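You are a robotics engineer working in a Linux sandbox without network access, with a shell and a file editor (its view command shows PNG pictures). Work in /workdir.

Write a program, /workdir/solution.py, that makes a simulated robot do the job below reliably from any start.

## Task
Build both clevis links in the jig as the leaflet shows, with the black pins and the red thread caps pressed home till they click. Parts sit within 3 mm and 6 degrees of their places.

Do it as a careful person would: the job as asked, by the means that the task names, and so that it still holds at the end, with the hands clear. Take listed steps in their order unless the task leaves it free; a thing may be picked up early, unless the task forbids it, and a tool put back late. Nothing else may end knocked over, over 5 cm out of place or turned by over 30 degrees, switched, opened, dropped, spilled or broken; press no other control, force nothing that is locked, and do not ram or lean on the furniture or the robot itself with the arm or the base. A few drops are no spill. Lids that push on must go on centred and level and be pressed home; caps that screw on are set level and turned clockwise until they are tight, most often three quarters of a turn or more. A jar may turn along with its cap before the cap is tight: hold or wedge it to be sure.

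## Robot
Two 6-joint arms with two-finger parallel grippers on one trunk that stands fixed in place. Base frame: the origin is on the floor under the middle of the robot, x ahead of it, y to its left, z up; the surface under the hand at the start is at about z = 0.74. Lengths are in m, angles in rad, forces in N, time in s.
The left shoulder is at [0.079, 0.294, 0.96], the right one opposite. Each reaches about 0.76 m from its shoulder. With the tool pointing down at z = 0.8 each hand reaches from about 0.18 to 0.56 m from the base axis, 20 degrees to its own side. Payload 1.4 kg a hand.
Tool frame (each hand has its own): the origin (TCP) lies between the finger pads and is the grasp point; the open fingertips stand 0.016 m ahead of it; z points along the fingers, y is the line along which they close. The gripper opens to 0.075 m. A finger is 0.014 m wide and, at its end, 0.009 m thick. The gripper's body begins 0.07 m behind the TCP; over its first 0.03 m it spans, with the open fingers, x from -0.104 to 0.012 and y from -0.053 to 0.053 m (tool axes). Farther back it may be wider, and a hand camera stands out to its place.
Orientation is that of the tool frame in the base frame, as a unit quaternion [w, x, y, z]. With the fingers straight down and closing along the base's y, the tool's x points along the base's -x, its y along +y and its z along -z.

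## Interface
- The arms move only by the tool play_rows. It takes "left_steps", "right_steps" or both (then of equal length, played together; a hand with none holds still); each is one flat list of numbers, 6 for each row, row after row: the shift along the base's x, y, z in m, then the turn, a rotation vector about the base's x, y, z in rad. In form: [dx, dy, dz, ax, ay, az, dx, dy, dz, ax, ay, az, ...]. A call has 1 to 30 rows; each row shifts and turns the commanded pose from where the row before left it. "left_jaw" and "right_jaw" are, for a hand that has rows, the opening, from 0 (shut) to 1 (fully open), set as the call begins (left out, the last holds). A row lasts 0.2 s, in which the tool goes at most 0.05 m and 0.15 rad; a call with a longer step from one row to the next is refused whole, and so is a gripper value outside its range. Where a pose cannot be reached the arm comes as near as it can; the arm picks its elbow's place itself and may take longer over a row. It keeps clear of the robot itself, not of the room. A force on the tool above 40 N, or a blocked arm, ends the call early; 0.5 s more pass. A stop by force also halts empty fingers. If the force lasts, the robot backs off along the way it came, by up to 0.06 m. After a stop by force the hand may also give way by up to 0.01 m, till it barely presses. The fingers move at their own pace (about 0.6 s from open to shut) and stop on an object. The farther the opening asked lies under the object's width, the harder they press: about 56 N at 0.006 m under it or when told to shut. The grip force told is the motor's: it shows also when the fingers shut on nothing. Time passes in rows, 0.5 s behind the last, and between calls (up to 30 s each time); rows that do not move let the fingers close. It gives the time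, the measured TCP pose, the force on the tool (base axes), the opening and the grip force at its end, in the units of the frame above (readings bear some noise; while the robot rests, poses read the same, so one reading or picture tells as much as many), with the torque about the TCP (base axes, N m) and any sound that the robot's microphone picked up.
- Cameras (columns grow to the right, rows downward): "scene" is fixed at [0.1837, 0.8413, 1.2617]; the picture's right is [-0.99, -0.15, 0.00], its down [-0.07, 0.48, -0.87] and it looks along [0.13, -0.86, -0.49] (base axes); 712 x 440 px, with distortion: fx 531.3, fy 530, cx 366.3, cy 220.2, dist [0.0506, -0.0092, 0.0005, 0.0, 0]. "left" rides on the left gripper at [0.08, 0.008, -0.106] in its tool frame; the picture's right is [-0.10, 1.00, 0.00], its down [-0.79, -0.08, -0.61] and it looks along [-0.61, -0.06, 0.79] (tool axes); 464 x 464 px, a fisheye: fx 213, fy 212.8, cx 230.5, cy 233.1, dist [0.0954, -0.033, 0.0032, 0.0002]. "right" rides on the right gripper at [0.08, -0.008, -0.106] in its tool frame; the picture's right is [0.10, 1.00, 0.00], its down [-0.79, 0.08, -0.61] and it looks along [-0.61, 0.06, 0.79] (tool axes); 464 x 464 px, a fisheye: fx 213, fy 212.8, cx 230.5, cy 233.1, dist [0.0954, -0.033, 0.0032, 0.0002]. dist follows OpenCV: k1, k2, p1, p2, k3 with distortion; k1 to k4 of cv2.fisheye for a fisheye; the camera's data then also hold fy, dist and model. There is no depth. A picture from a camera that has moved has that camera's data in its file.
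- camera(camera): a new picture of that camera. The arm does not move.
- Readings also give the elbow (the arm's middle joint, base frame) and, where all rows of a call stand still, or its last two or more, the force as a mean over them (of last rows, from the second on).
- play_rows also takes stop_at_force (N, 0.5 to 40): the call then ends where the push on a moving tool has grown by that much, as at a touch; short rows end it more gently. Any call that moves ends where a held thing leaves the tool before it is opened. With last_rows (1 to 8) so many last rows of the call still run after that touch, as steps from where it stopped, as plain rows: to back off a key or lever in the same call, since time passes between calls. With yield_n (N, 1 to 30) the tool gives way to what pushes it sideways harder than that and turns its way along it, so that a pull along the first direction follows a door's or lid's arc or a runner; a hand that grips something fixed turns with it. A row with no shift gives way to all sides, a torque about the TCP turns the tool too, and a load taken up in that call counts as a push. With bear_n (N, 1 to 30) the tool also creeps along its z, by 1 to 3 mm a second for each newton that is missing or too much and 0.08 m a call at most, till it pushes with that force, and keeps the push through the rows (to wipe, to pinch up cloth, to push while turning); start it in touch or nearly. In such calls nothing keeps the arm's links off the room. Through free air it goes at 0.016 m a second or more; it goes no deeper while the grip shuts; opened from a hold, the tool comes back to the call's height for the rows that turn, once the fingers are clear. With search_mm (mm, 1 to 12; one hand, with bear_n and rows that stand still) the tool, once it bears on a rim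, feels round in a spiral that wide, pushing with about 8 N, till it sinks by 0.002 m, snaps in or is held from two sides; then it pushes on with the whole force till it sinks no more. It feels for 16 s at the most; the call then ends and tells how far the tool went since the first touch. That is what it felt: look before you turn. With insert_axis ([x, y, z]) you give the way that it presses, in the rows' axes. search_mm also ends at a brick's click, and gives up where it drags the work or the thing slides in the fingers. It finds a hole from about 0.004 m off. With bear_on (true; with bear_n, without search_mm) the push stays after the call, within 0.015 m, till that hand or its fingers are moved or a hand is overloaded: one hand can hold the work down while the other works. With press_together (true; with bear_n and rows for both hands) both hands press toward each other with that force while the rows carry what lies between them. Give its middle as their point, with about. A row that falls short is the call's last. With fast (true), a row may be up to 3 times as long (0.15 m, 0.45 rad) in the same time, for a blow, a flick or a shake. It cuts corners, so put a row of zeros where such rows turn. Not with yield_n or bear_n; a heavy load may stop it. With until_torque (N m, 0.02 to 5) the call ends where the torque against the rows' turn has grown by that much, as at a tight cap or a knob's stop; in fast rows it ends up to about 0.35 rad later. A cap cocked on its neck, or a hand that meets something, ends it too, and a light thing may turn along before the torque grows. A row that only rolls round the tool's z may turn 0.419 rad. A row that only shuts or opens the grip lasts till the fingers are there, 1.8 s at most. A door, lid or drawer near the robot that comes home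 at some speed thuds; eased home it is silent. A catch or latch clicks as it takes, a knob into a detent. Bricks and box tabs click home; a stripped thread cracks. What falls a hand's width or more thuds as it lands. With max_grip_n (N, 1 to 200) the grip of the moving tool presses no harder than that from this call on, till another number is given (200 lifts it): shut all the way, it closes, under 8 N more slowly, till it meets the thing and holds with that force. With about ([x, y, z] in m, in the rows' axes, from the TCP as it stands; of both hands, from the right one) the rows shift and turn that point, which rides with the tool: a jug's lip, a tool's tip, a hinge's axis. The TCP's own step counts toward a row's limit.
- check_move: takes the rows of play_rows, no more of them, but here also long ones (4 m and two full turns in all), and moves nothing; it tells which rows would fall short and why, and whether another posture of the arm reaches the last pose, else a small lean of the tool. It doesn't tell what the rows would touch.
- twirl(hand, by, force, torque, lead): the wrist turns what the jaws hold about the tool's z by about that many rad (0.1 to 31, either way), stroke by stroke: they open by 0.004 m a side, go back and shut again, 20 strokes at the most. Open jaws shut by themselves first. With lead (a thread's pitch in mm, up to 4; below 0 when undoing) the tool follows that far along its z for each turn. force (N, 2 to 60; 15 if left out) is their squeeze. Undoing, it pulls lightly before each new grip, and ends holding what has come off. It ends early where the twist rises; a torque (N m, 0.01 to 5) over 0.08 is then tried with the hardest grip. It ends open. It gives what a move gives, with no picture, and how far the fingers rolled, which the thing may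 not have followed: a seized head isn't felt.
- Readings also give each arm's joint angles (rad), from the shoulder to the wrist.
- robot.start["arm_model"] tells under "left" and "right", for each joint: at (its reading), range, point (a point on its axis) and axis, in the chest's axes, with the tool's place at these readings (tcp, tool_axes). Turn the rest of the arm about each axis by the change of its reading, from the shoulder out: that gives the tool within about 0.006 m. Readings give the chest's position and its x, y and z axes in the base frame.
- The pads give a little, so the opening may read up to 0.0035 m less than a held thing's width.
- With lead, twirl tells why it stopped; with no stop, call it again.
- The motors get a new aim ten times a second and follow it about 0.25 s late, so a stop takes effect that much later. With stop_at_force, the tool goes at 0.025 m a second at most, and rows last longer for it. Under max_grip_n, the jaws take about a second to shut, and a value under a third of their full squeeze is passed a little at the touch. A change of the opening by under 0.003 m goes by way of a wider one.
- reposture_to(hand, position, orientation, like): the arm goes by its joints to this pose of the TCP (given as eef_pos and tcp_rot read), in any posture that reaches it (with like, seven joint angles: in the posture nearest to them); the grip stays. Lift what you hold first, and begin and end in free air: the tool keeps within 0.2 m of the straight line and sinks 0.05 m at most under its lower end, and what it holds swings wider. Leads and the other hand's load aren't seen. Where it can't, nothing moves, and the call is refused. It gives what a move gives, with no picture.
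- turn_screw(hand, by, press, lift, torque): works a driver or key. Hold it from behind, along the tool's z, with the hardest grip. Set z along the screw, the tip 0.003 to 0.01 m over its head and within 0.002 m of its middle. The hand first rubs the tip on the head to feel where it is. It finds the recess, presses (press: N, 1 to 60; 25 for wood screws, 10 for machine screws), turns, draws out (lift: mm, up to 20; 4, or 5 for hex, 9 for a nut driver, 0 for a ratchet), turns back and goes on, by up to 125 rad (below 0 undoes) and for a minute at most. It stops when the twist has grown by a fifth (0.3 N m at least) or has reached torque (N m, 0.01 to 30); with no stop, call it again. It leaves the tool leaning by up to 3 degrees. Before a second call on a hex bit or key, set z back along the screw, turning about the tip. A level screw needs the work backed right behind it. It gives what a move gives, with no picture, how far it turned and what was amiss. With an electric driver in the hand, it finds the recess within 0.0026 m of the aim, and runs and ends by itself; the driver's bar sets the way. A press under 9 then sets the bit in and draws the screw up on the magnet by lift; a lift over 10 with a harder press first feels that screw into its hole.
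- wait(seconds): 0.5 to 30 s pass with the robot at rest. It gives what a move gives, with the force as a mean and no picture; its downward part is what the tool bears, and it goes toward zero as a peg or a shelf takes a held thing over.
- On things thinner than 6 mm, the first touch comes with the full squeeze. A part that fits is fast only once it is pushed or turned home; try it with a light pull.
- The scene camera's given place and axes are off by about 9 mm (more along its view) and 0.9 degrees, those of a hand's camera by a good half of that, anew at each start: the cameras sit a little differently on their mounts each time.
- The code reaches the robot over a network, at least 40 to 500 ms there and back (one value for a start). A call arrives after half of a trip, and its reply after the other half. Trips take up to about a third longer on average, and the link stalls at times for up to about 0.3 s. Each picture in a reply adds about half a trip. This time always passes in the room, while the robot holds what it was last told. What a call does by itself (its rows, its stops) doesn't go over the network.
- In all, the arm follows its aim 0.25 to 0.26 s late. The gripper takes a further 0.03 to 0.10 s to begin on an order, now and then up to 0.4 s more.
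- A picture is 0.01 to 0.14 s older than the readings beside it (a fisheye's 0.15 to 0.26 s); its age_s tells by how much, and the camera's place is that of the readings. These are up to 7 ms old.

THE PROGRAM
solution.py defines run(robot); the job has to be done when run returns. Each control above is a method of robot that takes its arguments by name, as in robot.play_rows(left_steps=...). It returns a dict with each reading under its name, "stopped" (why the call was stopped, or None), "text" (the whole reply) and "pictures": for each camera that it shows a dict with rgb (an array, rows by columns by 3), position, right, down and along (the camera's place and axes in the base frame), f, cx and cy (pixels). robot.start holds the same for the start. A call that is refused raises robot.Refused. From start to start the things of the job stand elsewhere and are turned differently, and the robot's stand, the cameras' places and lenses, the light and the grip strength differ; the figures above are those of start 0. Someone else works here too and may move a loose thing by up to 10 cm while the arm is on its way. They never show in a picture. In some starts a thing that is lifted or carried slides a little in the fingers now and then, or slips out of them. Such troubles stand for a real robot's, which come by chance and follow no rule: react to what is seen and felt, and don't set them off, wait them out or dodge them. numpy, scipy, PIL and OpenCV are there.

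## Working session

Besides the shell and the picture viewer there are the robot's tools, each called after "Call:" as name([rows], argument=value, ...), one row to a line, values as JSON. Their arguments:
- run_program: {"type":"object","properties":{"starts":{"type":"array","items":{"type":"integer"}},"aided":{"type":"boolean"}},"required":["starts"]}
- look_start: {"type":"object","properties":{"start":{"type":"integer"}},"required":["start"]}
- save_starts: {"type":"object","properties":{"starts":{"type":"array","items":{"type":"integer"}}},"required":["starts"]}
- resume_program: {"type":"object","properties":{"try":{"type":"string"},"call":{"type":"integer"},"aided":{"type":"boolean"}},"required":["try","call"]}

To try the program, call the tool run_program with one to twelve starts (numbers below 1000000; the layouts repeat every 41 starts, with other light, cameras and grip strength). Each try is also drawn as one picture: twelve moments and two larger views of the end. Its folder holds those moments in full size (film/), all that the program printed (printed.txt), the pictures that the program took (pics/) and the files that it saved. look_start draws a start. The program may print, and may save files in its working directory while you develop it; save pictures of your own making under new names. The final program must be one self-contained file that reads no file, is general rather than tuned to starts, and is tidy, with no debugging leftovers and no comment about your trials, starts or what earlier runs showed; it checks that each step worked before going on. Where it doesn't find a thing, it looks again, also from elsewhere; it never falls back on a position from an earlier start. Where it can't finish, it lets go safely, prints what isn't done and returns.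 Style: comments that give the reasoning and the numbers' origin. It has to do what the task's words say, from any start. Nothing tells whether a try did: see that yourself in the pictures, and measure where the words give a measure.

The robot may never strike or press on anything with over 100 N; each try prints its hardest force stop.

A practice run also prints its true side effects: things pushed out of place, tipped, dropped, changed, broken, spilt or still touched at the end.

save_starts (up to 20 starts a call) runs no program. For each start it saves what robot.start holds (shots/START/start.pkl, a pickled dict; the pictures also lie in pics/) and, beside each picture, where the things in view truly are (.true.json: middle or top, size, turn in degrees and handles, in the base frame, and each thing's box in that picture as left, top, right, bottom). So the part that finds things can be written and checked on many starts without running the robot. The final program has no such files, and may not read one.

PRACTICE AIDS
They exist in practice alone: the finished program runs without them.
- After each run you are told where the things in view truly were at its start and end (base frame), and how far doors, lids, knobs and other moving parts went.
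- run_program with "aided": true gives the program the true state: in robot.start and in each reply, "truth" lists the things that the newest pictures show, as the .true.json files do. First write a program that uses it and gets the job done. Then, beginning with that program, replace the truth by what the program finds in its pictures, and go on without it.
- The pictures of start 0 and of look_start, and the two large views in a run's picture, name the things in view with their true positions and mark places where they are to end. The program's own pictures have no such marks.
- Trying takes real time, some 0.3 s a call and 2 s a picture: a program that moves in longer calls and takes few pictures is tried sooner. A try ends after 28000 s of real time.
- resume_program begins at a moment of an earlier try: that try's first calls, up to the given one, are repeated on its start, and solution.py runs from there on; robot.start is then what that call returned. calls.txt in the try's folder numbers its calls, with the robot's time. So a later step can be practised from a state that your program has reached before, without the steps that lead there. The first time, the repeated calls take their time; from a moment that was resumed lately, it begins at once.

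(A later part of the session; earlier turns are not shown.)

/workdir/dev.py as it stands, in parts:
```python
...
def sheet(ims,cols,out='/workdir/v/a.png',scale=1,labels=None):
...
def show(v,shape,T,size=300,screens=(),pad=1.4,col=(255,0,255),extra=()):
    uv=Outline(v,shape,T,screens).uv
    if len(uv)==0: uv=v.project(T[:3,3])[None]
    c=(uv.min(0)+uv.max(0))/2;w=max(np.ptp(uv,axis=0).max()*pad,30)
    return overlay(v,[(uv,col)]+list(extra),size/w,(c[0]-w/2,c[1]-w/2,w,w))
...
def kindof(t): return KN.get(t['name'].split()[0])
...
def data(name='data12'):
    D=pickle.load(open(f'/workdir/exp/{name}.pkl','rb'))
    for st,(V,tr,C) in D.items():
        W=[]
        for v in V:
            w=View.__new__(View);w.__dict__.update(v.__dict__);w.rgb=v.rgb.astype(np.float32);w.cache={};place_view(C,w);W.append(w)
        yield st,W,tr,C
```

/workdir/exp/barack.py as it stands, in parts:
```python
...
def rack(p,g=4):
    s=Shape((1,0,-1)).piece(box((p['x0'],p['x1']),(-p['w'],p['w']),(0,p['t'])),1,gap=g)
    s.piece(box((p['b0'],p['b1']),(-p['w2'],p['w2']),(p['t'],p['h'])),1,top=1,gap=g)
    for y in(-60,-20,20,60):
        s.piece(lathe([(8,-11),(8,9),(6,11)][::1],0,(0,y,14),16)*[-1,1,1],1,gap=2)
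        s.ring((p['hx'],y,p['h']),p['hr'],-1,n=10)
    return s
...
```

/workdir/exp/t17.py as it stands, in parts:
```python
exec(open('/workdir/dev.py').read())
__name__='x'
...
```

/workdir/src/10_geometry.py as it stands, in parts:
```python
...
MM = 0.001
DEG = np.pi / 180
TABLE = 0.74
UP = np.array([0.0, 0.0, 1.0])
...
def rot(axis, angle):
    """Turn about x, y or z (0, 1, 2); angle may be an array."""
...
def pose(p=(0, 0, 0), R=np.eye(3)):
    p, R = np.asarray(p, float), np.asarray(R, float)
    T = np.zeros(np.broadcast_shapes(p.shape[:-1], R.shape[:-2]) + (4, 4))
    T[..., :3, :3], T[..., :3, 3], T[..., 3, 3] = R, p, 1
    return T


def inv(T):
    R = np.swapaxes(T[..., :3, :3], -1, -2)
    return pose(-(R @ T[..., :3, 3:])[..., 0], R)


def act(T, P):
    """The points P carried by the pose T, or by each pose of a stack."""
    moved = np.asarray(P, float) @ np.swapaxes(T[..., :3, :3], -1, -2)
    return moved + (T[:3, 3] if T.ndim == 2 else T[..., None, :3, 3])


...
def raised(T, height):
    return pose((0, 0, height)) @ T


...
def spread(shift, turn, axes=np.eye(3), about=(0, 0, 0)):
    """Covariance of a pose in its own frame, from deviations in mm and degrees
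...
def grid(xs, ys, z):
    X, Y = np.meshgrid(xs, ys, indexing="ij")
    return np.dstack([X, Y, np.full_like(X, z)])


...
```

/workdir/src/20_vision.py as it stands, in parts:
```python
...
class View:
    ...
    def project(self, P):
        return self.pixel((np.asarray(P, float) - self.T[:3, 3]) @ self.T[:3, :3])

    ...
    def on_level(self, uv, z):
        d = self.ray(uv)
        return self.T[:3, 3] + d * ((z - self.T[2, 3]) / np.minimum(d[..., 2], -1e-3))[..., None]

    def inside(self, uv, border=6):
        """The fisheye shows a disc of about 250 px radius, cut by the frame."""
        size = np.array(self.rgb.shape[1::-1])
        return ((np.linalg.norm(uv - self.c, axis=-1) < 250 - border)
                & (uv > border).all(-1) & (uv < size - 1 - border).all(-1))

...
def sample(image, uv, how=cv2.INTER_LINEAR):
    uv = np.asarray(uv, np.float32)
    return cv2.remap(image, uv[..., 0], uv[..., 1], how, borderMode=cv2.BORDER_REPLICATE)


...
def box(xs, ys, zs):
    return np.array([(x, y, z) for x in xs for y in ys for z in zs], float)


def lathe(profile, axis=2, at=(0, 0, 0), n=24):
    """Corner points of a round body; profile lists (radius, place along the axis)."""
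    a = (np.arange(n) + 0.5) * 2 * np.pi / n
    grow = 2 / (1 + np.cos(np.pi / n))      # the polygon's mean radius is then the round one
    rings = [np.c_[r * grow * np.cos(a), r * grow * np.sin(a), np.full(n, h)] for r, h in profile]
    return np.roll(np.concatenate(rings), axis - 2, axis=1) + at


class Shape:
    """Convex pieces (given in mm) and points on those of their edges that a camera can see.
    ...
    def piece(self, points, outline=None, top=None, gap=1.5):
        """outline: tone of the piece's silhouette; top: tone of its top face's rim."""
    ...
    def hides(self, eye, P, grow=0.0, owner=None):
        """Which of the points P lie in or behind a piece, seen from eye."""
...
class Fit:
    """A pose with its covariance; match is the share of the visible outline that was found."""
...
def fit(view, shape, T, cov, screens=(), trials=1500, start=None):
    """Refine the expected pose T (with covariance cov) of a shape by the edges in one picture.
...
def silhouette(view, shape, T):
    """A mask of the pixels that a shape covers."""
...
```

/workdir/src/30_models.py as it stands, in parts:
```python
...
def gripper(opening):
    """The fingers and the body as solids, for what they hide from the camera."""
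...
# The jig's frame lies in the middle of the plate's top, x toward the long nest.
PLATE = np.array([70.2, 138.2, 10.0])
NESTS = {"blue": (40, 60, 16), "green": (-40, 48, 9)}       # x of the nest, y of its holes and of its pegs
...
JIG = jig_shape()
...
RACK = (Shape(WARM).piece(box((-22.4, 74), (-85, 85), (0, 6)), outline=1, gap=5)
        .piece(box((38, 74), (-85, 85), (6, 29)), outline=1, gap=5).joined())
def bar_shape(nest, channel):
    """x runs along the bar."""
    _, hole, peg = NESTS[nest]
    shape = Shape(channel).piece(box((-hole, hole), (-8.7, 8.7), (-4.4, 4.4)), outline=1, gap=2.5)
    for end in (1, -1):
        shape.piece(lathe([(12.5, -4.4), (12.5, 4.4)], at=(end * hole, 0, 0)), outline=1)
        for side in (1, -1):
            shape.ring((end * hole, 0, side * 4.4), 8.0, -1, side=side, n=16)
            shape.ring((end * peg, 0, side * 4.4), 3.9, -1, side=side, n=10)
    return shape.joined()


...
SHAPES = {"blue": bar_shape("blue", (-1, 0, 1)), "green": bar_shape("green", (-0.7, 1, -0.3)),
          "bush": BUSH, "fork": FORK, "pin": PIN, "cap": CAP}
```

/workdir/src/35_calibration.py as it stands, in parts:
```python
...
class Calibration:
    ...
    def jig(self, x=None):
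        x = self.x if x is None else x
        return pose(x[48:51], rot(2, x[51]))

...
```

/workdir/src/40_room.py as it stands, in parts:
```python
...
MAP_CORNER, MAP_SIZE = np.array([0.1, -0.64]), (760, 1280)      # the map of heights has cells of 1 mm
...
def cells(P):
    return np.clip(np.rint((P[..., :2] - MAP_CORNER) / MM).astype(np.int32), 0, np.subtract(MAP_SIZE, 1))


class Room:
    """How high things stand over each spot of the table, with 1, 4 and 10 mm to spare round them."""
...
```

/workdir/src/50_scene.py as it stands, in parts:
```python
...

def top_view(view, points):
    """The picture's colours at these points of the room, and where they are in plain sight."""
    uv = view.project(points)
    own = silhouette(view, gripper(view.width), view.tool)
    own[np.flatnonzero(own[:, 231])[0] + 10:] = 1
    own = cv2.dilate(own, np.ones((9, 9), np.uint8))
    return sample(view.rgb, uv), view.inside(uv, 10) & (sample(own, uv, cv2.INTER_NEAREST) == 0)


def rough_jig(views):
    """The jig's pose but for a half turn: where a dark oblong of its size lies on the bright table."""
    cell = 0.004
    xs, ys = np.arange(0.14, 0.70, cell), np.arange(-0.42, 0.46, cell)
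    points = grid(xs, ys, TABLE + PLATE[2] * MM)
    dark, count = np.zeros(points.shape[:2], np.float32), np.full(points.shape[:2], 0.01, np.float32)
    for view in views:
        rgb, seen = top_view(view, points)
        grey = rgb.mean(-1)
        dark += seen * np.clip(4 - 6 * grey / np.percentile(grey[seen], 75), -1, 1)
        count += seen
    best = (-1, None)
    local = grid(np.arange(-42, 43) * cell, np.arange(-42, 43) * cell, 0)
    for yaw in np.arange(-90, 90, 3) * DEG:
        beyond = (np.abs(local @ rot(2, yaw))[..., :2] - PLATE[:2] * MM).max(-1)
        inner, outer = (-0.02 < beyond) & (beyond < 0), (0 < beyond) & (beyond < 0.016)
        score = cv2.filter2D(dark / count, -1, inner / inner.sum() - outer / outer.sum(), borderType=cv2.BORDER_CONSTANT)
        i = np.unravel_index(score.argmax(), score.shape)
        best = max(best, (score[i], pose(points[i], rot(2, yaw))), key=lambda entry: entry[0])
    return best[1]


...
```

```bash
cd /workdir; sed -i 's/^PLATE = np.array(\[70.2, 138.2, 10.0\])/PLATE = np.array([70.2, 138.2, 12.0])/' src/30_models.py; python3 - <<'E'
s=open('/workdir/src/30_models.py').read()
s=s.replace("outline=1)\nFORK","outline=1).ring((0, 0, -11), 5.9, -1, side=-1, n=14)\nFORK")
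open('/workdir/src/30_models.py','w').write(s)
s=open('/workdir/src/50_scene.py').read()
a=s.index('def top_view');b=s.index('def rough_jig')
s=s[:a]+'''def plain_sight(view, things=()):
    """A mask of the pixels that show neither the hand nor one of these things, given as (shape, pose)."""
    hidden = silhouette(view, *view.gripper[:2])
    hidden[np.flatnonzero(hidden[:, 231])[0] + 10:] = 1
    hidden = cv2.dilate(hidden, np.ones((5, 5), np.uint8))
    for shape, T in things:
        hidden |= silhouette(view, shape, T)
    frame = view.inside(np.dstack(np.indices(hidden.shape)[::-1]), 10)
    return (frame & (cv2.dilate(hidden, np.ones((5, 5), np.uint8)) == 0)).astype(np.float32)


def top_view(views, images, masks, points):
    """The mean of the images at these points of the room, near cameras counting most; 0 where none sees."""
    total, weights = 0, 1e-3
    for view, image, mask in zip(views, images, masks):
        uv, ray = view.project(points), points - view.T[:3, 3]
        weight = sample(mask, uv, cv2.INTER_NEAREST) * (0.1 / (ray * ray).sum(-1)) ** 4
        total, weights = total + weight * sample(image, uv), weights + weight
    return (total / weights).astype(np.float32)


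'''+s[b:]
a=s.index('    dark, count =');b=s.index('    best = (-1')
s=s[:a]+'''    dark = top_view(views, [np.clip(4 - view.rgb.mean(-1) / 30, -1, 1) for view in views],
                    [plain_sight(view) for view in views], points)
'''+s[b:]
s=s.replace('dark / count','dark')
open('/workdir/src/50_scene.py','w').write(s)
E
cat > src/55_find.py <<'E'


# ---------------------------------------------------------------- finding the loose parts

def resting(height, tilt=0, axis=1):
    return pose((0, 0, height * MM), rot(axis, tilt * DEG))


# The ways a part can rest on the table, the usual one first.
RESTS = {"blue": [resting(4.5)], "green": [resting(4.5)], "fork": [resting(11.9), resting(12.3, 90, 0)],
         "bush": [resting(5.5), resting(5.5, 180), resting(8.5, 73)],
         "pin": [resting(21.5), resting(7.6, 82), resting(21.5, 180)],
         "cap": [resting(8.2, 90), resting(11), resting(11, 180)]}
# What stands out by its colour, seen from above: its height, and stretches of x with their half-widths (mm).
PATCHES = {"blue": (5, [(-62, 62, 9)]), "green": (5, [(-50, 50, 9)]), "fork": (14, [(0, 20, 12), (30, 53, 6)]),
           "bush": (8, [(0, 0, 9.5)]), "pin": (35, [(0, 0, 9)]), "cap": (12, [(0, 0, 9.5)]),
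           "rack": (12, [(0, 52, 22)])}
HEAD = np.array([0, 0, 14.5 * MM])
CELL = 0.002


def colours(view):
    """For each kind of thing, how much each pixel looks like it (-1 to 1). Ratios of colours ignore shadows."""
    red, green, blue = np.moveaxis(np.log(np.maximum(cv2.GaussianBlur(view.rgb, (0, 0), 0.7), 0) + 15), -1, 0)
    warm, leafy, light = red - blue, green - (red + blue) / 2, (red + green + blue) / 3 - np.log(195)
    scores = {"blue": [(-warm - 0.5) / 0.15], "green": [(leafy - 0.2) / 0.1], "cap": [(red - green - 0.5) / 0.15],
              "bush": [(warm - 0.25) / 0.12, (0.55 - red + green) / 0.1], "rack": [(warm - 0.2) / 0.1],
              "pin": [(-light - 0.7) / 0.2, (0.4 - np.abs(warm + 0.1)) / 0.1, (0.2 - leafy) / 0.1],
              "fork": [(-warm - 0.1) / 0.09, (warm + 0.5) / 0.1, (light + 1.0) / 0.2],
              "table": [(warm + 0.09) / 0.04, (0.25 - warm) / 0.05, (light + 0.8) / 0.2]}
    return {kind: np.clip(np.min(score, 0), -1, 1).astype(np.float32) for kind, score in scores.items()}


def patch_kernel(kind, yaw):
    """Averages the colour score over a part's patch, less its mean in a band round it."""
    reach = 60 if kind == "rack" else 46 if kind in ("blue", "green", "fork") else 13
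    axis = np.arange(-reach, reach + 1) * CELL / MM
    x, y, _ = np.moveaxis(grid(axis, axis, 0) @ rot(2, yaw), -1, 0)
    y = np.maximum(np.abs(y) - 63, 0) if kind == "rack" else y
    beyond = np.min([np.hypot(x - np.clip(x, a, b), y) - half for a, b, half in PATCHES[kind][1]], 0)
    inner, outer = beyond < 0, (beyond > 6) & (beyond < 13)
    return (inner / inner.sum() - outer / outer.sum()) / 2


def patches(kind, views, masks, window, height=None):
    """Scores and poses (at the patch's height) of the spots that have a kind's colour and size, best first."""
    points = grid(*(np.arange(a, b, CELL) for a, b in window), TABLE + (height or PATCHES[kind][0]) * MM)
    seen = top_view(views, [view.colours[kind] for view in views], masks, points)
    yaws = {"fork": np.arange(0, 360, 12), "blue": np.arange(0, 180, 6), "green": np.arange(0, 180, 6),
            "rack": np.arange(0, 180, 5)}.get(kind, np.zeros(1)) * DEG
    scores = np.array([cv2.filter2D(seen, -1, patch_kernel(kind, yaw), borderType=cv2.BORDER_CONSTANT) for yaw in yaws])
    best = scores.max(0)
    peaks = np.argwhere((best > 0.3) & (best == cv2.dilate(best, np.ones((11, 11), np.uint8))))
    found = [(best[i, j], pose(points[i, j], rot(2, yaws[scores[:, i, j].argmax()]))) for i, j in peaks]
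    return sorted(found, key=lambda entry: -entry[0])[:12]


def is_upright(kind, T):
    """Whether a round part stands on one of its ends, so that its turn does not show."""
    return kind in ("bush", "pin", "cap") and abs(T[2, 2]) > 0.9


def on_table(kind, T, shift, turn, lift=1.5):
    """The covariance of a part that rests on something level; a lying pin may lean on a ledge."""
    leans = kind == "pin" and not is_upright(kind, T)
    tilt = 6 if leans else 0.7
    about = HEAD if kind == "pin" else (0, 0, 0)
    return spread((shift, shift, lift + leans), (tilt, tilt, 0 if is_upright(kind, T) else turn), T[:3, :3].T, about)


def clear_views(views, masks, point, count):
    """The nearest views that show a point and what is round it."""
    ring = point + lathe([(0.012, 0)], n=8)
    shown = [view for view, mask in zip(views, masks) if sample(mask, view.project(ring)[None]).mean() > 0.7]
    return sorted(shown, key=lambda view: np.linalg.norm(view.T[:3, 3] - point))[:count]


def fit_all(views, shape, T, cov, screens=()):
    """One pose from several pictures; each picture's own place is good to about a millimetre."""
    fits = []
    for view in views:
        fits.append(fit(view, shape, T, cov, [view.gripper, *screens], trials=600))
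        if fits[-1].match > 0.5:
            T, cov = fits[-1].T, fits[-1].cov + spread(1.2, 0.3)
    return Fit(T, cov, np.mean([f.match for f in fits]), fits[0].length, np.mean([f.support for f in fits]))


def identify(kind, views, spot, floor, screens):
    """Try the ways in which a part could rest so that its patch lies at the spot; return the best fit."""
    best = Fit(spot, None)
    mark = HEAD if kind == "pin" else np.zeros(3)
    for rest in RESTS[kind]:
        if is_upright(kind, rest):
            yaws = [0]
        else:
            yaws = np.arange(0, 360, 30) if kind in ("bush", "pin", "cap") else [0, 180] if kind == "fork" else [0]
        for yaw in yaws:
            T = pose((0, 0, floor), spot[:3, :3] @ rot(2, yaw * DEG)) @ rest
            if kind == "fork" and yaw:
                T = pose(0.04 * spot[:3, 0]) @ T
            # The patch was placed at a guessed height; it truly lies somewhere along that line of sight.
            T[:2, 3] += views[0].on_level(views[0].project(spot[:3, 3]), act(T, mark)[2])[:2] - act(T, mark)[:2]
            found = fit_all(views, SHAPES[kind], T, on_table(kind, T, 4, 10, 2.5), screens)
            if found.support > best.support + (0.02 if rest is not RESTS[kind][0] else 0):
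                best = found
        if best.match > 0.85:
            break
    return best


def find_walls(views, things):
    """A map of heights for what bounds the table: a wall at its side, the leaflet at its back."""
    xs, ys = (MAP_CORNER[i] + np.arange(0, MAP_SIZE[i], 5) * MM for i in (0, 1))
    masks = [plain_sight(view, things) for view in views]
    foreign = top_view(views, [view.colours["table"] for view in views], masks, grid(xs, ys, TABLE)) < -0.3
    foreign[(xs < 0.45)[:, None] & (np.abs(ys) < 0.4)] = False      # the robot itself shows there
    foreign = cv2.morphologyEx(foreign.astype(np.uint8), cv2.MORPH_CLOSE, np.ones((3, 3), np.uint8))
    foreign = cv2.morphologyEx(foreign, cv2.MORPH_OPEN, np.ones((9, 9), np.uint8))
    # The leaflet leans back by some 25 degrees; along a side wall the same rise gives full height at once.
    behind = np.maximum.accumulate(foreign, 0).cumsum(0) * 5 * MM
    heights = np.where(behind > 0, TABLE + np.minimum(2.5 * behind, 0.6), 0).astype(np.float32)
    return cv2.resize(cv2.dilate(heights, np.ones((3, 5), np.uint8)), MAP_SIZE[::-1], interpolation=cv2.INTER_NEAREST)
E
python3 exp/t17.py 2>&1 | sed 's/array//g' | cut -c1-150 | head -4
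cat > exp/t19.py <<'E'
exec(open('/workdir/dev.py').read())
WIN=((.15,.80),(-.5,.52));ims=[]
for st,V,tr,C in data():
    t0=time.time()
    for v in V: v.colours=colours(v)
    things=[(JIG,C.jig())];M=[plain_sight(v,things) for v in V]
    sc,spot=patches('rack',V,M,WIN)[0];W=clear_views(V,M,spot[:3,3],3)
    Ts=[pose(np.r_[spot[:2,3],TABLE],spot[:3,:3]),pose(np.r_[spot[:2,3]+.052*spot[:2,0],TABLE],spot[:3,:3]@rot(2,np.pi))]
    fs=[fit_all(W,RACK,T,spread((6,6,2),(.3,.3,3))) for T in Ts];rack=max(fs,key=lambda f:f.support).T
    line=f'{st} rack {sc:.2f} '+' '.join(f'{f.match:.2f}' for f in fs);M2=[plain_sight(v,things+[(RACK,rack)]) for v in V];things.append((RACK,rack))
    for kind in SHAPES:
        line+=f'\n   {kind}:';MM_=M if kind=='cap' else M2
        for sc,spot in patches(kind,V,MM_,WIN)[:7]:
            W=clear_views(V,MM_,spot[:3,3],2)
            if not W: continue
            f=identify(kind,W,spot,TABLE+.006*(kind=='cap'),[(RACK,rack,0)])
            d=min(np.linalg.norm((act(f.T,(.0225,0,0)) if kind=='fork' else f.T[:3,3])[:2]-t['centre'][:2]) for t in tr if kindof(t)==kind)
            line+=f' {"*" if d<.025 else ""}{sc:.2f}/{f.match:.2f}/{f.support:.2f}'+(f'({np.degrees(np.arccos(f.T[2,2])):.0f})' if f.T[2,2]<.9 and kind!='cap' else '')+(f'@{f.T[0,3]:.2f},{f.T[1,3]:.2f}' if d>.025 else '')
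            if f.match>.6 and sc>.5: things.append((SHAPES[kind],f.T))
    walls=find_walls(V,things);print(line.replace('0.','.'),round(time.time()-t0,1))
    P=grid(MAP_CORNER[0]+np.arange(0,760,3)*MM,MAP_CORNER[1]+np.arange(0,1280,3)*MM,TABLE);M0=[plain_sight(v) for v in V]
    im=np.dstack([top_view(V,[v.rgb[...,c].copy() for v in V],M0,P) for c in range(3)]);R=Room(things,walls)
    im[cv2.Canny((walls[::3,::3]>0).astype(np.uint8)*255,50,100)>0]=(255,0,0);im[cv2.Canny((R.near[::3,::3]>.741).astype(np.uint8)*255,50,100)>0]=(255,0,255);ims.append(im[::-1,::-1])
sheet(ims,4)
E
python3 exp/t19.py
```

```text
3 True 12 [392.8  46.1 752.1  -0.4] [0.77 0.59 0.89 0.19 0.19 0.1 ] bars 7 (([-0.6, -5.6, -0.7,  1.3]), ([1.9, 1.5, 0.9]))
4 True 14 [391.4  50.6 751.9   0.3] [0.92 0.82 1.43 0.23 0.22 0.11] bars 5 (([-0.9,  0.4, -3.9,  1.6]), ([1.1, 2.1, 1.5]))
7 True 12 [355.2  -6.  752.   -0.8] [1.12 1.2  0.67 0.14 0.2  0.14] bars 4 (([ 13.9, -10.2,  -2.3,   1.5]), ([1.2, 2. , 1. ]))
8 True 10 [293.5  92.3 751.7  -1.7] [0.35 0.82 0.61 0.23 0.19 0.12] bars 6 (([-8.5, -6.2, -0.9,  1. ]), ([1.9, 1.1, 1.1]))
3 rack .60 1.00 .45
   blue: *.91/.77/.78
   green: *.94/.80/.59
   bush: *.91/1.00/.84 *.91/.75/.61 *.86/.98/.83 *.81/.99/.86
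   fork: *.76/.78/.61 *.76/.73/.66 *.70/.81/.62 .63/.54/.51@.40,.31 .62/.61/.45@.33,.32 .58/.45/.49@.46,.30 *.53/.89/.53
   pin: *.85/.98/.73 *.80/.99/.81 .66/.98/.81@.49,-.33 .57/.48/.48(82)@.45,.30 *.53/1.00/.84 .48/.73/.50(82)@.81,.21 .46/.49/.48(82)@.58,.24
   cap: *.94/1.00/.81 *.94/1.00/.81 *.94/1.00/.80 .93/1.00/.80@.49,-.25 18.2
4 rack .62 .96 .52
   blue: *.94/.63/.74
   green: *.93/.80/.77
   bush: *.98/.90/.72 *.93/.51/.51(73) *.91/.67/.67 *.90/.93/.75
   fork: *.84/.68/.49 *.80/.74/.74 *.79/.84/.65 *.69/.46/.34 *.67/.45/.44 *.65/.49/.51 *.61/.78/.61
   pin: .79/.96/.73@.59,-.30 *.79/.98/.71 *.75/.94/.72 *.75/.90/.67 .45/.50/.41(80)@.76,-.22 .37/.31/.31(82)@.18,-.39 .35/.40/.39(82)@.78,-.20
   cap: *.93/.99/.78 *.92/1.00/.78 .92/.99/.76@.52,-.24 *.91/1.00/.77 16.3
7 rack .62 .97 .57
   blue: *.92/.69/.84
   green: *.89/.85/.73
   bush: *.97/.92/.79 *.94/.86/.74 *.92/.84/.76 *.89/.96/.84
   fork: *.78/.90/.70 *.76/.85/.61 *.70/.94/.63 *.67/.93/.66 .67/.66/.44@.44,.30 .63/.60/.39@.32,.27 *.56/.48/.40
   pin: *.77/1.00/.79 *.73/1.00/.83 *.68/.98/.83 .54/.53/.44(76)@.50,.12 .53/.29/.31(82)@.15,.46 .49/.41/.32@.78,-.17 .48/.23/.27(82)@.15,.34
   cap: *.91/1.00/.77 .90/1.00/.80@.49,-.30 *.90/1.00/.79 *.90/1.00/.79 18.9
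8 rack .65 .43 .95
   blue: *.82/.81/.82 .39/.56/.48@.49,.34
   green: *.90/.69/.82
   bush: *.95/.97/.86 *.95/.77/.66 *.93/.63/.76 *.88/1.00/.83
   fork: *.73/.91/.76 *.69/.82/.65 *.68/.88/.79 *.67/.89/.66 .64/.62/.49@.38,.40 .61/.56/.45@.27,.35 .57/.48/.46@.45,.21
   pin: *.72/1.00/.79 .66/1.00/.81@.48,.10 *.62/.98/.78 .57/.24/.29(82)@.14,.44 .56/.45/.42(82)@.75,-.22 .52/.51/.32(81)@.78,-.21 .50/.31/.31(82)@.15,.36
   cap: *.93/.84/.79 .93/.87/.80@.44,-.20 *.93/.89/.80 *.92/.94/.78 16.5
11 rack .81 .88 .33
   blue: *.80/1.00/.87 .30/.54/.39@.49,.11 .30/.54/.44@.48,.09
   green: *.90/.69/.76
   bush: *.98/.93/.83 *.94/.99/.83 *.94/.92/.74 *.90/.84/.65
   fork: *.66/.80/.62 *.64/.80/.50 *.63/.85/.55 *.56/.57/.42 .52/.52/.36@.24,.27 .51/.57/.41@.20,.29 .36/.42/.47@.47,.05
   pin: .73/.93/.79@.31,-.28 .56/.42/.30@.66,-.13 *.52/1.00/.81 *.52/1.00/.80 .49/.54/.38(81)@.70,-.17 .46/.45/.32(85)@.70,-.17 .45/.50/.40(90)@.64,-.06
   cap: *.97/1.00/.79 *.96/.99/.77 .95/.98/.80@.39,-.21 *.95/.97/.79 14.9
12 rack .79 .90 .49
   blue: *.82/.97/.90 .30/.62/.42@.45,.06
   green: *.89/.94/.76 .34/.31/.26@.33,.48
   bush: *.98/.80/.66 *.91/.97/.74 *.91/.82/.67 *.88/.90/.76 .39/.33/.46(73)@.27,.49
   fork: *.64/.78/.71 *.63/.76/.78 *.62/.83/.62 *.58/.84/.58 *.53/.49/.51 .52/.53/.39@.27,.18 .50/.43/.43@.48,.23
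   pin: .85/1.00/.73@.68,-.20 *.80/.98/.80 *.66/.98/.81 .57/.27/.37(82)@.15,.43 *.57/.88/.76(91) .51/.35/.27(82)@.15,.34 .49/.50/.40(92)@.67,.00
   cap: *.96/.97/.81 .93/.97/.81@.41,-.35 *.93/.91/.81 *.92/.97/.81 15.3
14 rack .76 .92 .62
   blue: *.85/.74/.87
   green: *.89/.68/.73
   bush: *.95/.99/.84 *.91/.75/.63 *.90/1.00/.82 *.83/.83/.71
   fork: *.65/.83/.68 *.65/.79/.55 *.59/.92/.66 *.54/.53/.38 .54/.62/.45@.29,.38 *.53/.56/.42 *.50/.86/.53
   pin: .76/.97/.72@.40,-.41 *.73/.95/.75 *.70/.98/.82 *.48/1.00/.82 .42/.48/.38(88)@.66,-.02 .42/.50/.38(87)@.63,-.11 .35/.48/.33(86)@.72,-.08
   cap: .95/1.00/.80@.38,-.25 *.94/1.00/.79 *.94/1.00/.80 *.93/1.00/.81 14.2
16 rack .60 .51 .98
   blue: *.90/.73/.78 .37/.48/.43@.57,.31
   green: *.92/.59/.73
   bush: *.93/.71/.58 *.90/.99/.87 *.86/.94/.84 *.86/.99/.86
   fork: *.70/.80/.55 *.67/.84/.69 *.67/.82/.63 .57/.50/.40@.30,.27 *.54/.59/.42 .52/.41/.46@.47,.13 *.50/.80/.66
   pin: .72/.97/.79@.51,-.36 *.71/.97/.78 *.60/1.00/.84 .58/.28/.26(82)@.15,.43 .54/.35/.44(82)@.46,.14 .53/.48/.38(78)@.79,-.16 .52/.32/.32(82)@.21,-.38
   cap: *.91/1.00/.80 *.91/.93/.78 *.90/1.00/.79 .88/.97/.78@.50,-.26 17.0
19 rack .61 .47 .97
   blue: *.93/.72/.79
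   green: *.95/.81/.59
   bush: *.95/.82/.76 *.94/.66/.66 *.93/1.00/.85 *.92/.95/.81
   fork: *.64/.85/.60 *.53/.69/.53 .47/.52/.44@.61,.20 .44/.44/.41@.61,.16 .41/.51/.43(90)@.60,.18 .41/.49/.44@.59,.11 .40/.49/.40@.60,.13
   pin: *.83/.99/.68 .80/.91/.59@.68,.01 *.75/.93/.67 .49/.27/.29(82)@.14,.43 *.49/.97/.81 .47/.55/.42(87)@.50,.15 .45/.29/.19(82)@.17,.04
   cap: *.93/1.00/.79 .93/1.00/.80@.49,-.35 *.92/1.00/.79 *.91/.99/.78 18.0
20 rack .60 .59 .98
   blue: *.90/.77/.84
   green: *.89/.79/.59
   bush: *.90/1.00/.85 *.85/.71/.56 *.85/.90/.80 *.69/.74/.61
   fork: *.82/.84/.71 *.76/.92/.67 *.72/.93/.65 .68/.59/.47@.44,.27 .63/.59/.44@.50,.26 *.57/.55/.39(89) *.55/.93/.54
   pin: *.78/1.00/.82 .76/.98/.82@.31,-.20 *.64/1.00/.87 *.52/.97/.63(86) .47/.61/.34(78)@.83,-.19 .42/.63/.48(88)@.57,.21 .42/.31/.26(82)@.16,.05
   cap: *.92/1.00/.78 .92/1.00/.78@.53,-.23 *.91/1.00/.77 *.90/1.00/.78 17.3
27 rack .76 .91 .42
   blue: *.86/.97/.85 .34/.46/.37@.42,.04 .34/.46/.43@.44,.04
   green: *.91/.78/.75
   bush: *.96/.94/.75 *.93/.93/.72 *.93/.82/.73 *.90/.86/.72
   fork: *.67/.91/.74 *.67/.89/.53 *.59/.81/.58 *.58/.57/.42 *.55/.63/.36 *.51/.84/.64 *.50/.55/.34
   pin: *.78/.93/.74 *.68/1.00/.82 .63/.97/.73@.45,-.02 *.61/1.00/.77 .51/.53/.46(80)@.43,.33 .49/.23/.25(82)@.14,-.01 .49/.24/.26(82)@.14,.00
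   cap: *.96/1.00/.79 *.95/1.00/.77 *.95/.99/.78 .94/.99/.79@.39,-.21 15.2
28 rack .61 .97 .46
   blue: *.90/.68/.88
   green: *.93/.77/.60
   bush: *.97/1.00/.85 *.94/.92/.84 *.92/.93/.77 *.83/.80/.64
   fork: *.83/.82/.72 *.77/.54/.49 *.77/.87/.71 *.75/.67/.61 *.56/.65/.47 *.49/.62/.52 *.49/.46/.39(90)
   pin: *.73/1.00/.79 .73/.95/.76@.27,-.08 *.67/.99/.79 *.62/.98/.81 .53/.24/.28(82)@.15,-.44 .51/.51/.48(84)@.56,.32 .50/.18/.29(82)@.14,.43
   cap: .92/1.00/.79@.52,-.15 *.90/1.00/.79 *.89/1.00/.78 *.89/.99/.79 13.7
```

View /workdir/v/a.png

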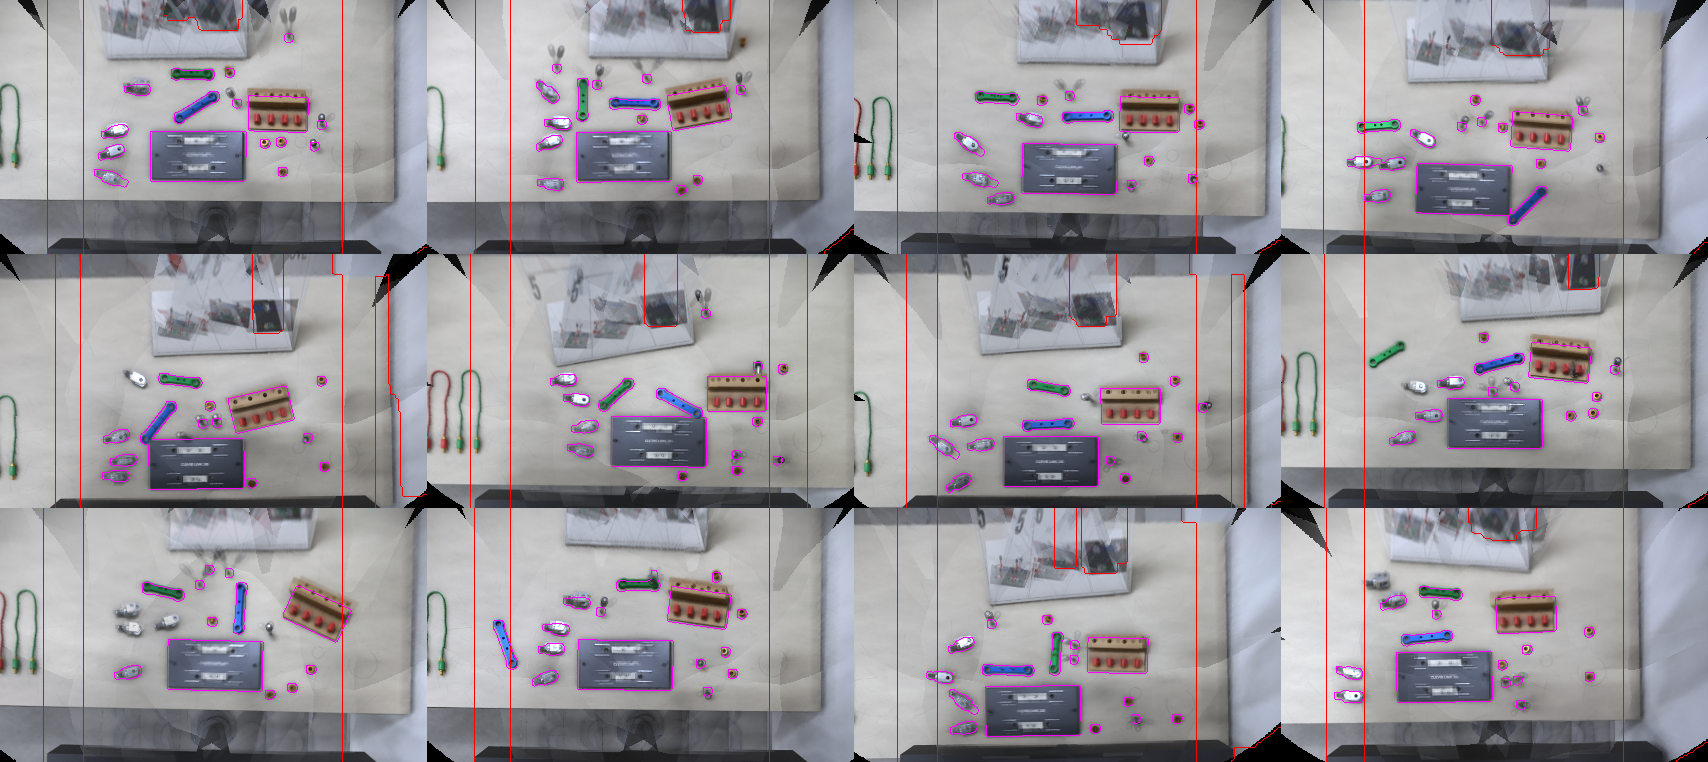

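```bash
cd /workdir; python3 - <<'E'
s=open('/workdir/src/55_find.py').read()
s=s.replace('''              "fork": [(-warm - 0.1) / 0.09, (warm + 0.5) / 0.1, (light + 1.0) / 0.2],
              "table": [(warm + 0.09) / 0.04, (0.25 - warm) / 0.05, (light + 0.8) / 0.2]}''','''              "fork": [np.maximum((-warm - 0.1) / 0.09, np.minimum((busy - 0.12) / 0.1, 0.3)),
                       (warm + 0.5) / 0.1, (0.15 - warm) / 0.05, (light + 1.0) / 0.2],
              "table": [(warm + 0.1) / 0.2, 0.6 + 0 * warm]}''')
s=s.replace('''    scores = {"blue"''','''    # Bare steel mirrors the room, so it is patchy even where a glare hides its colour.
    busy = cv2.morphologyEx(light, cv2.MORPH_GRADIENT, np.ones((3, 3), np.uint8))
    scores = {"blue"''')
a=s.index('def identify');
s=s[:a]+'''def convincing(kind, found):
    """Small holes blur away from afar, which lowers the match of bars and bushes; their colours make up for it."""
    match, support = {"pin": (0.8, 0.57), "fork": (0.68, 0.5), "cap": (0.7, 0.6)}.get(kind, (0.5, 0.5))
    return found.match > match and found.support > support


def identify(kind, views, spot, floor, screens):
    """Try the ways in which a part could rest so that its patch lies at the spot; return the best fit."""
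    best, merit = Fit(spot, None), 0
    mark = HEAD if kind == "pin" else np.zeros(3)
    for rest in RESTS[kind]:
        if is_upright(kind, rest) or kind in NESTS:
            yaws = [0]
        else:
            yaws = [0, 180] if kind == "fork" else np.arange(0, 360, 30)
        for yaw in yaws:
            T = pose((0, 0, floor), spot[:3, :3] @ rot(2, yaw * DEG)) @ rest
            # The patch was placed at a guessed height; it truly lies somewhere along that line of sight.
            T[:2, 3] += views[0].on_level(views[0].project(spot[:3, 3]), act(T, mark)[2])[:2] - act(T, mark)[:2]
            if kind == "fork" and yaw:
                T[:2, 3] += 0.04 * spot[:2, 0]
            found = fit_all(views, SHAPES[kind], T, on_table(kind, T, 4, 10, 2.5), screens)
            # An unusual way of lying has to fit clearly better.
            if found.support - (0 if rest is RESTS[kind][0] else 0.06) > merit:
                best, merit = found, found.support - (0 if rest is RESTS[kind][0] else 0.06)
        if convincing(kind, best) and best.match > 0.8:
            break
    return best


def find_walls(views, things):
    """A map of heights for the leaflet at the back and a wall at the side. Both are bluer than the table."""
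    cell = 0.005
    xs, ys = np.arange(0.2, 0.9, cell), np.arange(-0.7, 0.7, cell)
    points = grid(xs, ys, TABLE)
    table = top_view(views, [view.colours["table"] for view in views], [plain_sight(view, things) for view in views], points)
    x, y, _ = np.moveaxis(grid(*(MAP_CORNER[i] + np.arange(MAP_SIZE[i]) * MM for i in (0, 1)), 0), -1, 0)
    heights = np.zeros(MAP_SIZE, np.float32)
    for side in (1, -1):
        across = table[xs < 0.6].mean(0)[::side]
        drop = np.convolve(across, np.repeat([-1 / 6, 1 / 6], 6), "same") * (ys > 0.42) * (ys < 0.66)
        if drop.max() > 0.25:
            heights[side * y > ys[drop.argmax()] - 0.01] = 2
    # The leaflet is 0.42 m wide and leans back by some 25 degrees; 22 are allowed for.
    best, local = (0, 0, None), grid(np.arange(-36, 37) * cell, np.arange(-50, 51) * cell, 0)
    for yaw in np.arange(-40, 41, 2) * DEG:
        depth, along, _ = np.moveaxis(local @ rot(2, yaw), -1, 0)
        board = (np.abs(along) < 0.21) & (depth > 0) & (depth < 0.03)
        round_it = (np.abs(along) < 0.24) & (np.abs(depth) < 0.03) & ~board
        score = cv2.filter2D(table, -1, round_it / round_it.sum() - board / board.sum()) * (xs > 0.45)[:, None]
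        i = np.unravel_index(score.argmax(), score.shape)
        best = max(best, (score[i], yaw, points[i]), key=lambda entry: entry[0])
    score, yaw, foot = best
    if score > 0.1:
        depth, along, _ = np.moveaxis((np.dstack([x, y, 0 * x]) - foot) @ rot(2, yaw), -1, 0)
        board = (np.abs(along) < 0.225) & (depth > -0.01)
        heights[board] = np.maximum(heights[board], TABLE + np.minimum(2.5 * (depth[board] + 0.01), 0.25))
    return heights


class Part:
    def __init__(self, kind, T):
        self.kind, self.T, self.shape = kind, T, SHAPES[kind]
        self.seen_in = None                 # the picture that last showed it
        self.failures = 0

    def core(self):
        """Points along the part's middle, about a centimetre apart."""
        ends = {"blue": (-60, 60), "green": (-48, 48), "fork": (0, 50), "pin": (-16, 14.5)}.get(self.kind, (0, 0))
        axis = UP if self.kind == "pin" else (1, 0, 0)
        return act(self.T, np.outer(np.linspace(*ends, round((ends[1] - ends[0]) / 10) + 1) * MM, axis))

    def covers(self, points, margin):
        return np.linalg.norm(self.core()[:, None, :2] - np.reshape(points, (-1, 3))[:, :2], axis=-1).min() < margin


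TABLE_AREA = ((0.15, 0.80), (-0.50, 0.50))
PLATFORM_SHAPE = Shape().piece(box((-100, 165), (-410, 410), (810, 868)))


class World:
    """What is known of the things on the table. Poses of seated parts are kept in the jig's frame."""

    def __init__(self, calibration, views):
        self.calibration, self.loose, self.seated, self.rack = calibration, [], {}, None
        for view in views:
            view.colours = colours(view)
        masks = [plain_sight(view, self.fixed()) for view in views]
        for _, spot in patches("rack", views, masks, TABLE_AREA)[:2]:
            near = clear_views(views, masks, spot[:3, 3], 3)
            turns = [raised(spot, TABLE - spot[2, 3]) @ turn for turn in (np.eye(4), pose((0.052, 0, 0), rot(2, np.pi)))]
            found = max((fit_all(near, RACK, T, spread((6, 6, 2), (0.3, 0.3, 3))) for T in turns), key=lambda f: f.support)
            if found.match > 0.7:
                self.rack = found.T
                break
        self.walls = find_walls(views, self.fixed() + [(PLATFORM_SHAPE, np.eye(4))])

    def fixed(self):
        jig = self.calibration.jig()
        return ([(JIG, jig)] + [(part.shape, jig @ part.T) for part in self.seated.values()]
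                + [(RACK, self.rack)] * (self.rack is not None))

    def room(self, without=None):
        return Room(self.fixed() + [(part.shape, part.T) for part in self.loose if part is not without], self.walls)

    def notice(self, views, window=TABLE_AREA, held=()):
        """Bring the list of loose parts up to date with what these pictures show of a window of the table."""
        jig, platform = self.calibration.jig(), [(PLATFORM_SHAPE, np.eye(4))]
        hiding = platform + list(held) + [(part.shape, jig @ part.T) for part in self.seated.values()]
        screens = [(shape, T, 0) for shape, T in self.fixed()[1:] + list(held)]
        floors = Room(self.fixed(), self.walls).tight
        for view in views:
            view.colours = colours(view)
        plain, off_jig, off_rack = ([plain_sight(view, hiding + more) for view in views]
                                    for more in ([], self.fixed()[:1], [(RACK, self.rack)] * (self.rack is not None)))
        for part in list(self.loose):
            self.track(part, views, plain, window, screens)
        for kind in SHAPES:
            masks = off_rack if kind == "bush" else off_jig if kind in ("fork", "pin") else plain
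            spots = patches(kind, views, masks, window)
            if kind == "pin":
                spots += patches(kind, views, masks, window, height=10)
            for score, spot in spots:
                fresh = [part for part in self.loose if part.seen_in in views]
                near = clear_views(views, masks, spot[:3, 3], 2)
                wanted = (1 if kind in NESTS else 4) - sum(part.kind == kind for part in fresh + list(self.seated.values()))
                if not wanted or not near or self.walls[tuple(cells(spot[:3, 3]))] > 0 or self.explained(spot, near[0], fresh):
                    continue
                found = identify(kind, near, spot, floors[tuple(cells(spot[:3, 3]))], screens)
                if convincing(kind, found) and score > {"fork": 0.3, "pin": 0.3}.get(kind, 0.5):
                    self.add(Part(kind, found.T), near[0])

    @staticmethod
    def explained(spot, view, parts):
        """Whether a patch belongs to one of these parts."""
        return any(part.shape.hides((inv(part.T) @ view.T)[:3, 3], act(inv(part.T), spot[None, :3, 3]), 3 * MM)[0]
                   for part in parts)

    def track(self, part, views, masks, window, screens):
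        middle = part.core()[-1] if part.kind == "pin" else part.core().mean(0)
        near = clear_views(views, masks, middle, 2)
        if not near or not all(a < value < b for value, (a, b) in zip(middle, window)):
            return
        others = [(other.shape, other.T, 0) for other in self.loose if other is not part and other.covers(middle, 0.08)]
        found = fit_all(near, part.shape, part.T, on_table(part.kind, part.T, 4, 5), screens + others)
        points = np.array([middle]) + lathe([(0.006, 0)], n=8) if part.kind in ("pin", "bush", "cap") else part.core()
        colour = np.mean(sample(near[0].colours[part.kind], near[0].project(points)[None]))
        if convincing(part.kind, found) and (colour > -0.7 or found.match > 0.85):
            part.T, part.seen_in = found.T, near[0]
        elif colour < -0.8 and not any(shape.hides((inv(T) @ near[0].T)[:3, 3], act(inv(T), middle[None]))[0]
                                       for shape, T, _ in screens + others):
            self.loose.remove(part)

    def add(self, part, view):
        """A part that shows where another was thought to lie takes its place."""
        same = [other for other in self.loose if other.covers(part.core(), 0.012) and other.kind == part.kind]
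        if not any(other.seen_in is view for other in same):
            part.seen_in, part.failures = view, max([other.failures for other in same], default=0)
            self.loose = [other for other in self.loose if other not in same] + [part]
'''
open('/workdir/src/55_find.py','w').write(s)
E
cat >> dev.py <<'E'
def mosaic(V,W,step=3):
    P=grid(MAP_CORNER[0]+np.arange(0,760,step)*MM,MAP_CORNER[1]+np.arange(0,1280,step)*MM,TABLE);M0=[plain_sight(v) for v in V]
    im=np.dstack([top_view(V,[v.rgb[...,c].copy() for v in V],M0,P) for c in range(3)]);R=W.room()
    im[cv2.Canny((W.walls[::step,::step]>0).astype(np.uint8)*255,50,100)>0]=(255,0,0);im[cv2.Canny((R.near[::step,::step]>.741).astype(np.uint8)*255,50,100)>0]=(255,0,255);return im[::-1,::-1]
E
cat > exp/t19.py <<'E'
exec(open('/workdir/dev.py').read())
ims=[];out={}
for st,V,tr,C in data():
    t0=time.time();W=World(C,V);t1=time.time();W.notice(V);line=f'{st} {t1-t0:.1f} {time.time()-t1:.1f}'
    for kind in SHAPES:
        line+=f' {kind}:'
        for p in W.loose:
            if p.kind!=kind: continue
            d=min(np.linalg.norm((act(p.T,(.0225,0,0)) if kind=='fork' else p.T[:3,3])[:2]-t['centre'][:2]) for t in tr if kindof(t)==kind)
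            line+=('*' if d<.025 else '?')+(f'({np.degrees(np.arccos(p.T[2,2])):.0f})' if p.T[2,2]<.9 and kind!='cap' else '')
            if kind=='cap' and p.T[:3,2]@W.rack[:3,0]>-.9: line+='R'
            if kind=='fork' and p.T[1,0]<0: line+='R'
    print(line);ims.append(mosaic(V,W))
    for p in W.loose: p.seen_in=None
    out[st]=W
sheet(ims,4);pickle.dump(out,open('/workdir/exp/worlds.pkl','wb'))
E
python3 exp/t19.py
```

```text
3 4.0 9.3 blue: green: bush:**** fork:* pin:**?* cap:***?
4 2.8 11.6 blue: green:* bush:*** fork:**** pin:** cap:*
7 2.6 16.1 blue: green: bush:*** fork:*** pin:**? cap:*?**
8 2.8 12.2 blue:* green:* bush:**** fork:**** pin:*?** cap:*?**
11 2.9 12.1 blue:* green:* bush:****(73) fork:*** pin:?** cap:**?*
12 2.7 13.9 blue:* green: bush:*** fork:**** pin:***(91)? cap:*?**
14 2.8 14.1 blue:* green:* bush:**** fork:**** pin:?*** cap:?***
16 3.2 21.0 blue: green: bush:*** fork:** pin:?** cap:***?
19 3.0 13.8 blue:* green:* bush:**** fork:* pin:*?** cap:*?**
20 3.1 13.2 blue:* green:* bush:**** fork:**** pin:*?**(86) cap:*?**
27 3.1 10.9 blue:* green:* bush:*** fork:**** pin:**?* cap:***?
28 3.0 17.0 blue: green: bush:**** fork:*** pin:*?* cap:?
```

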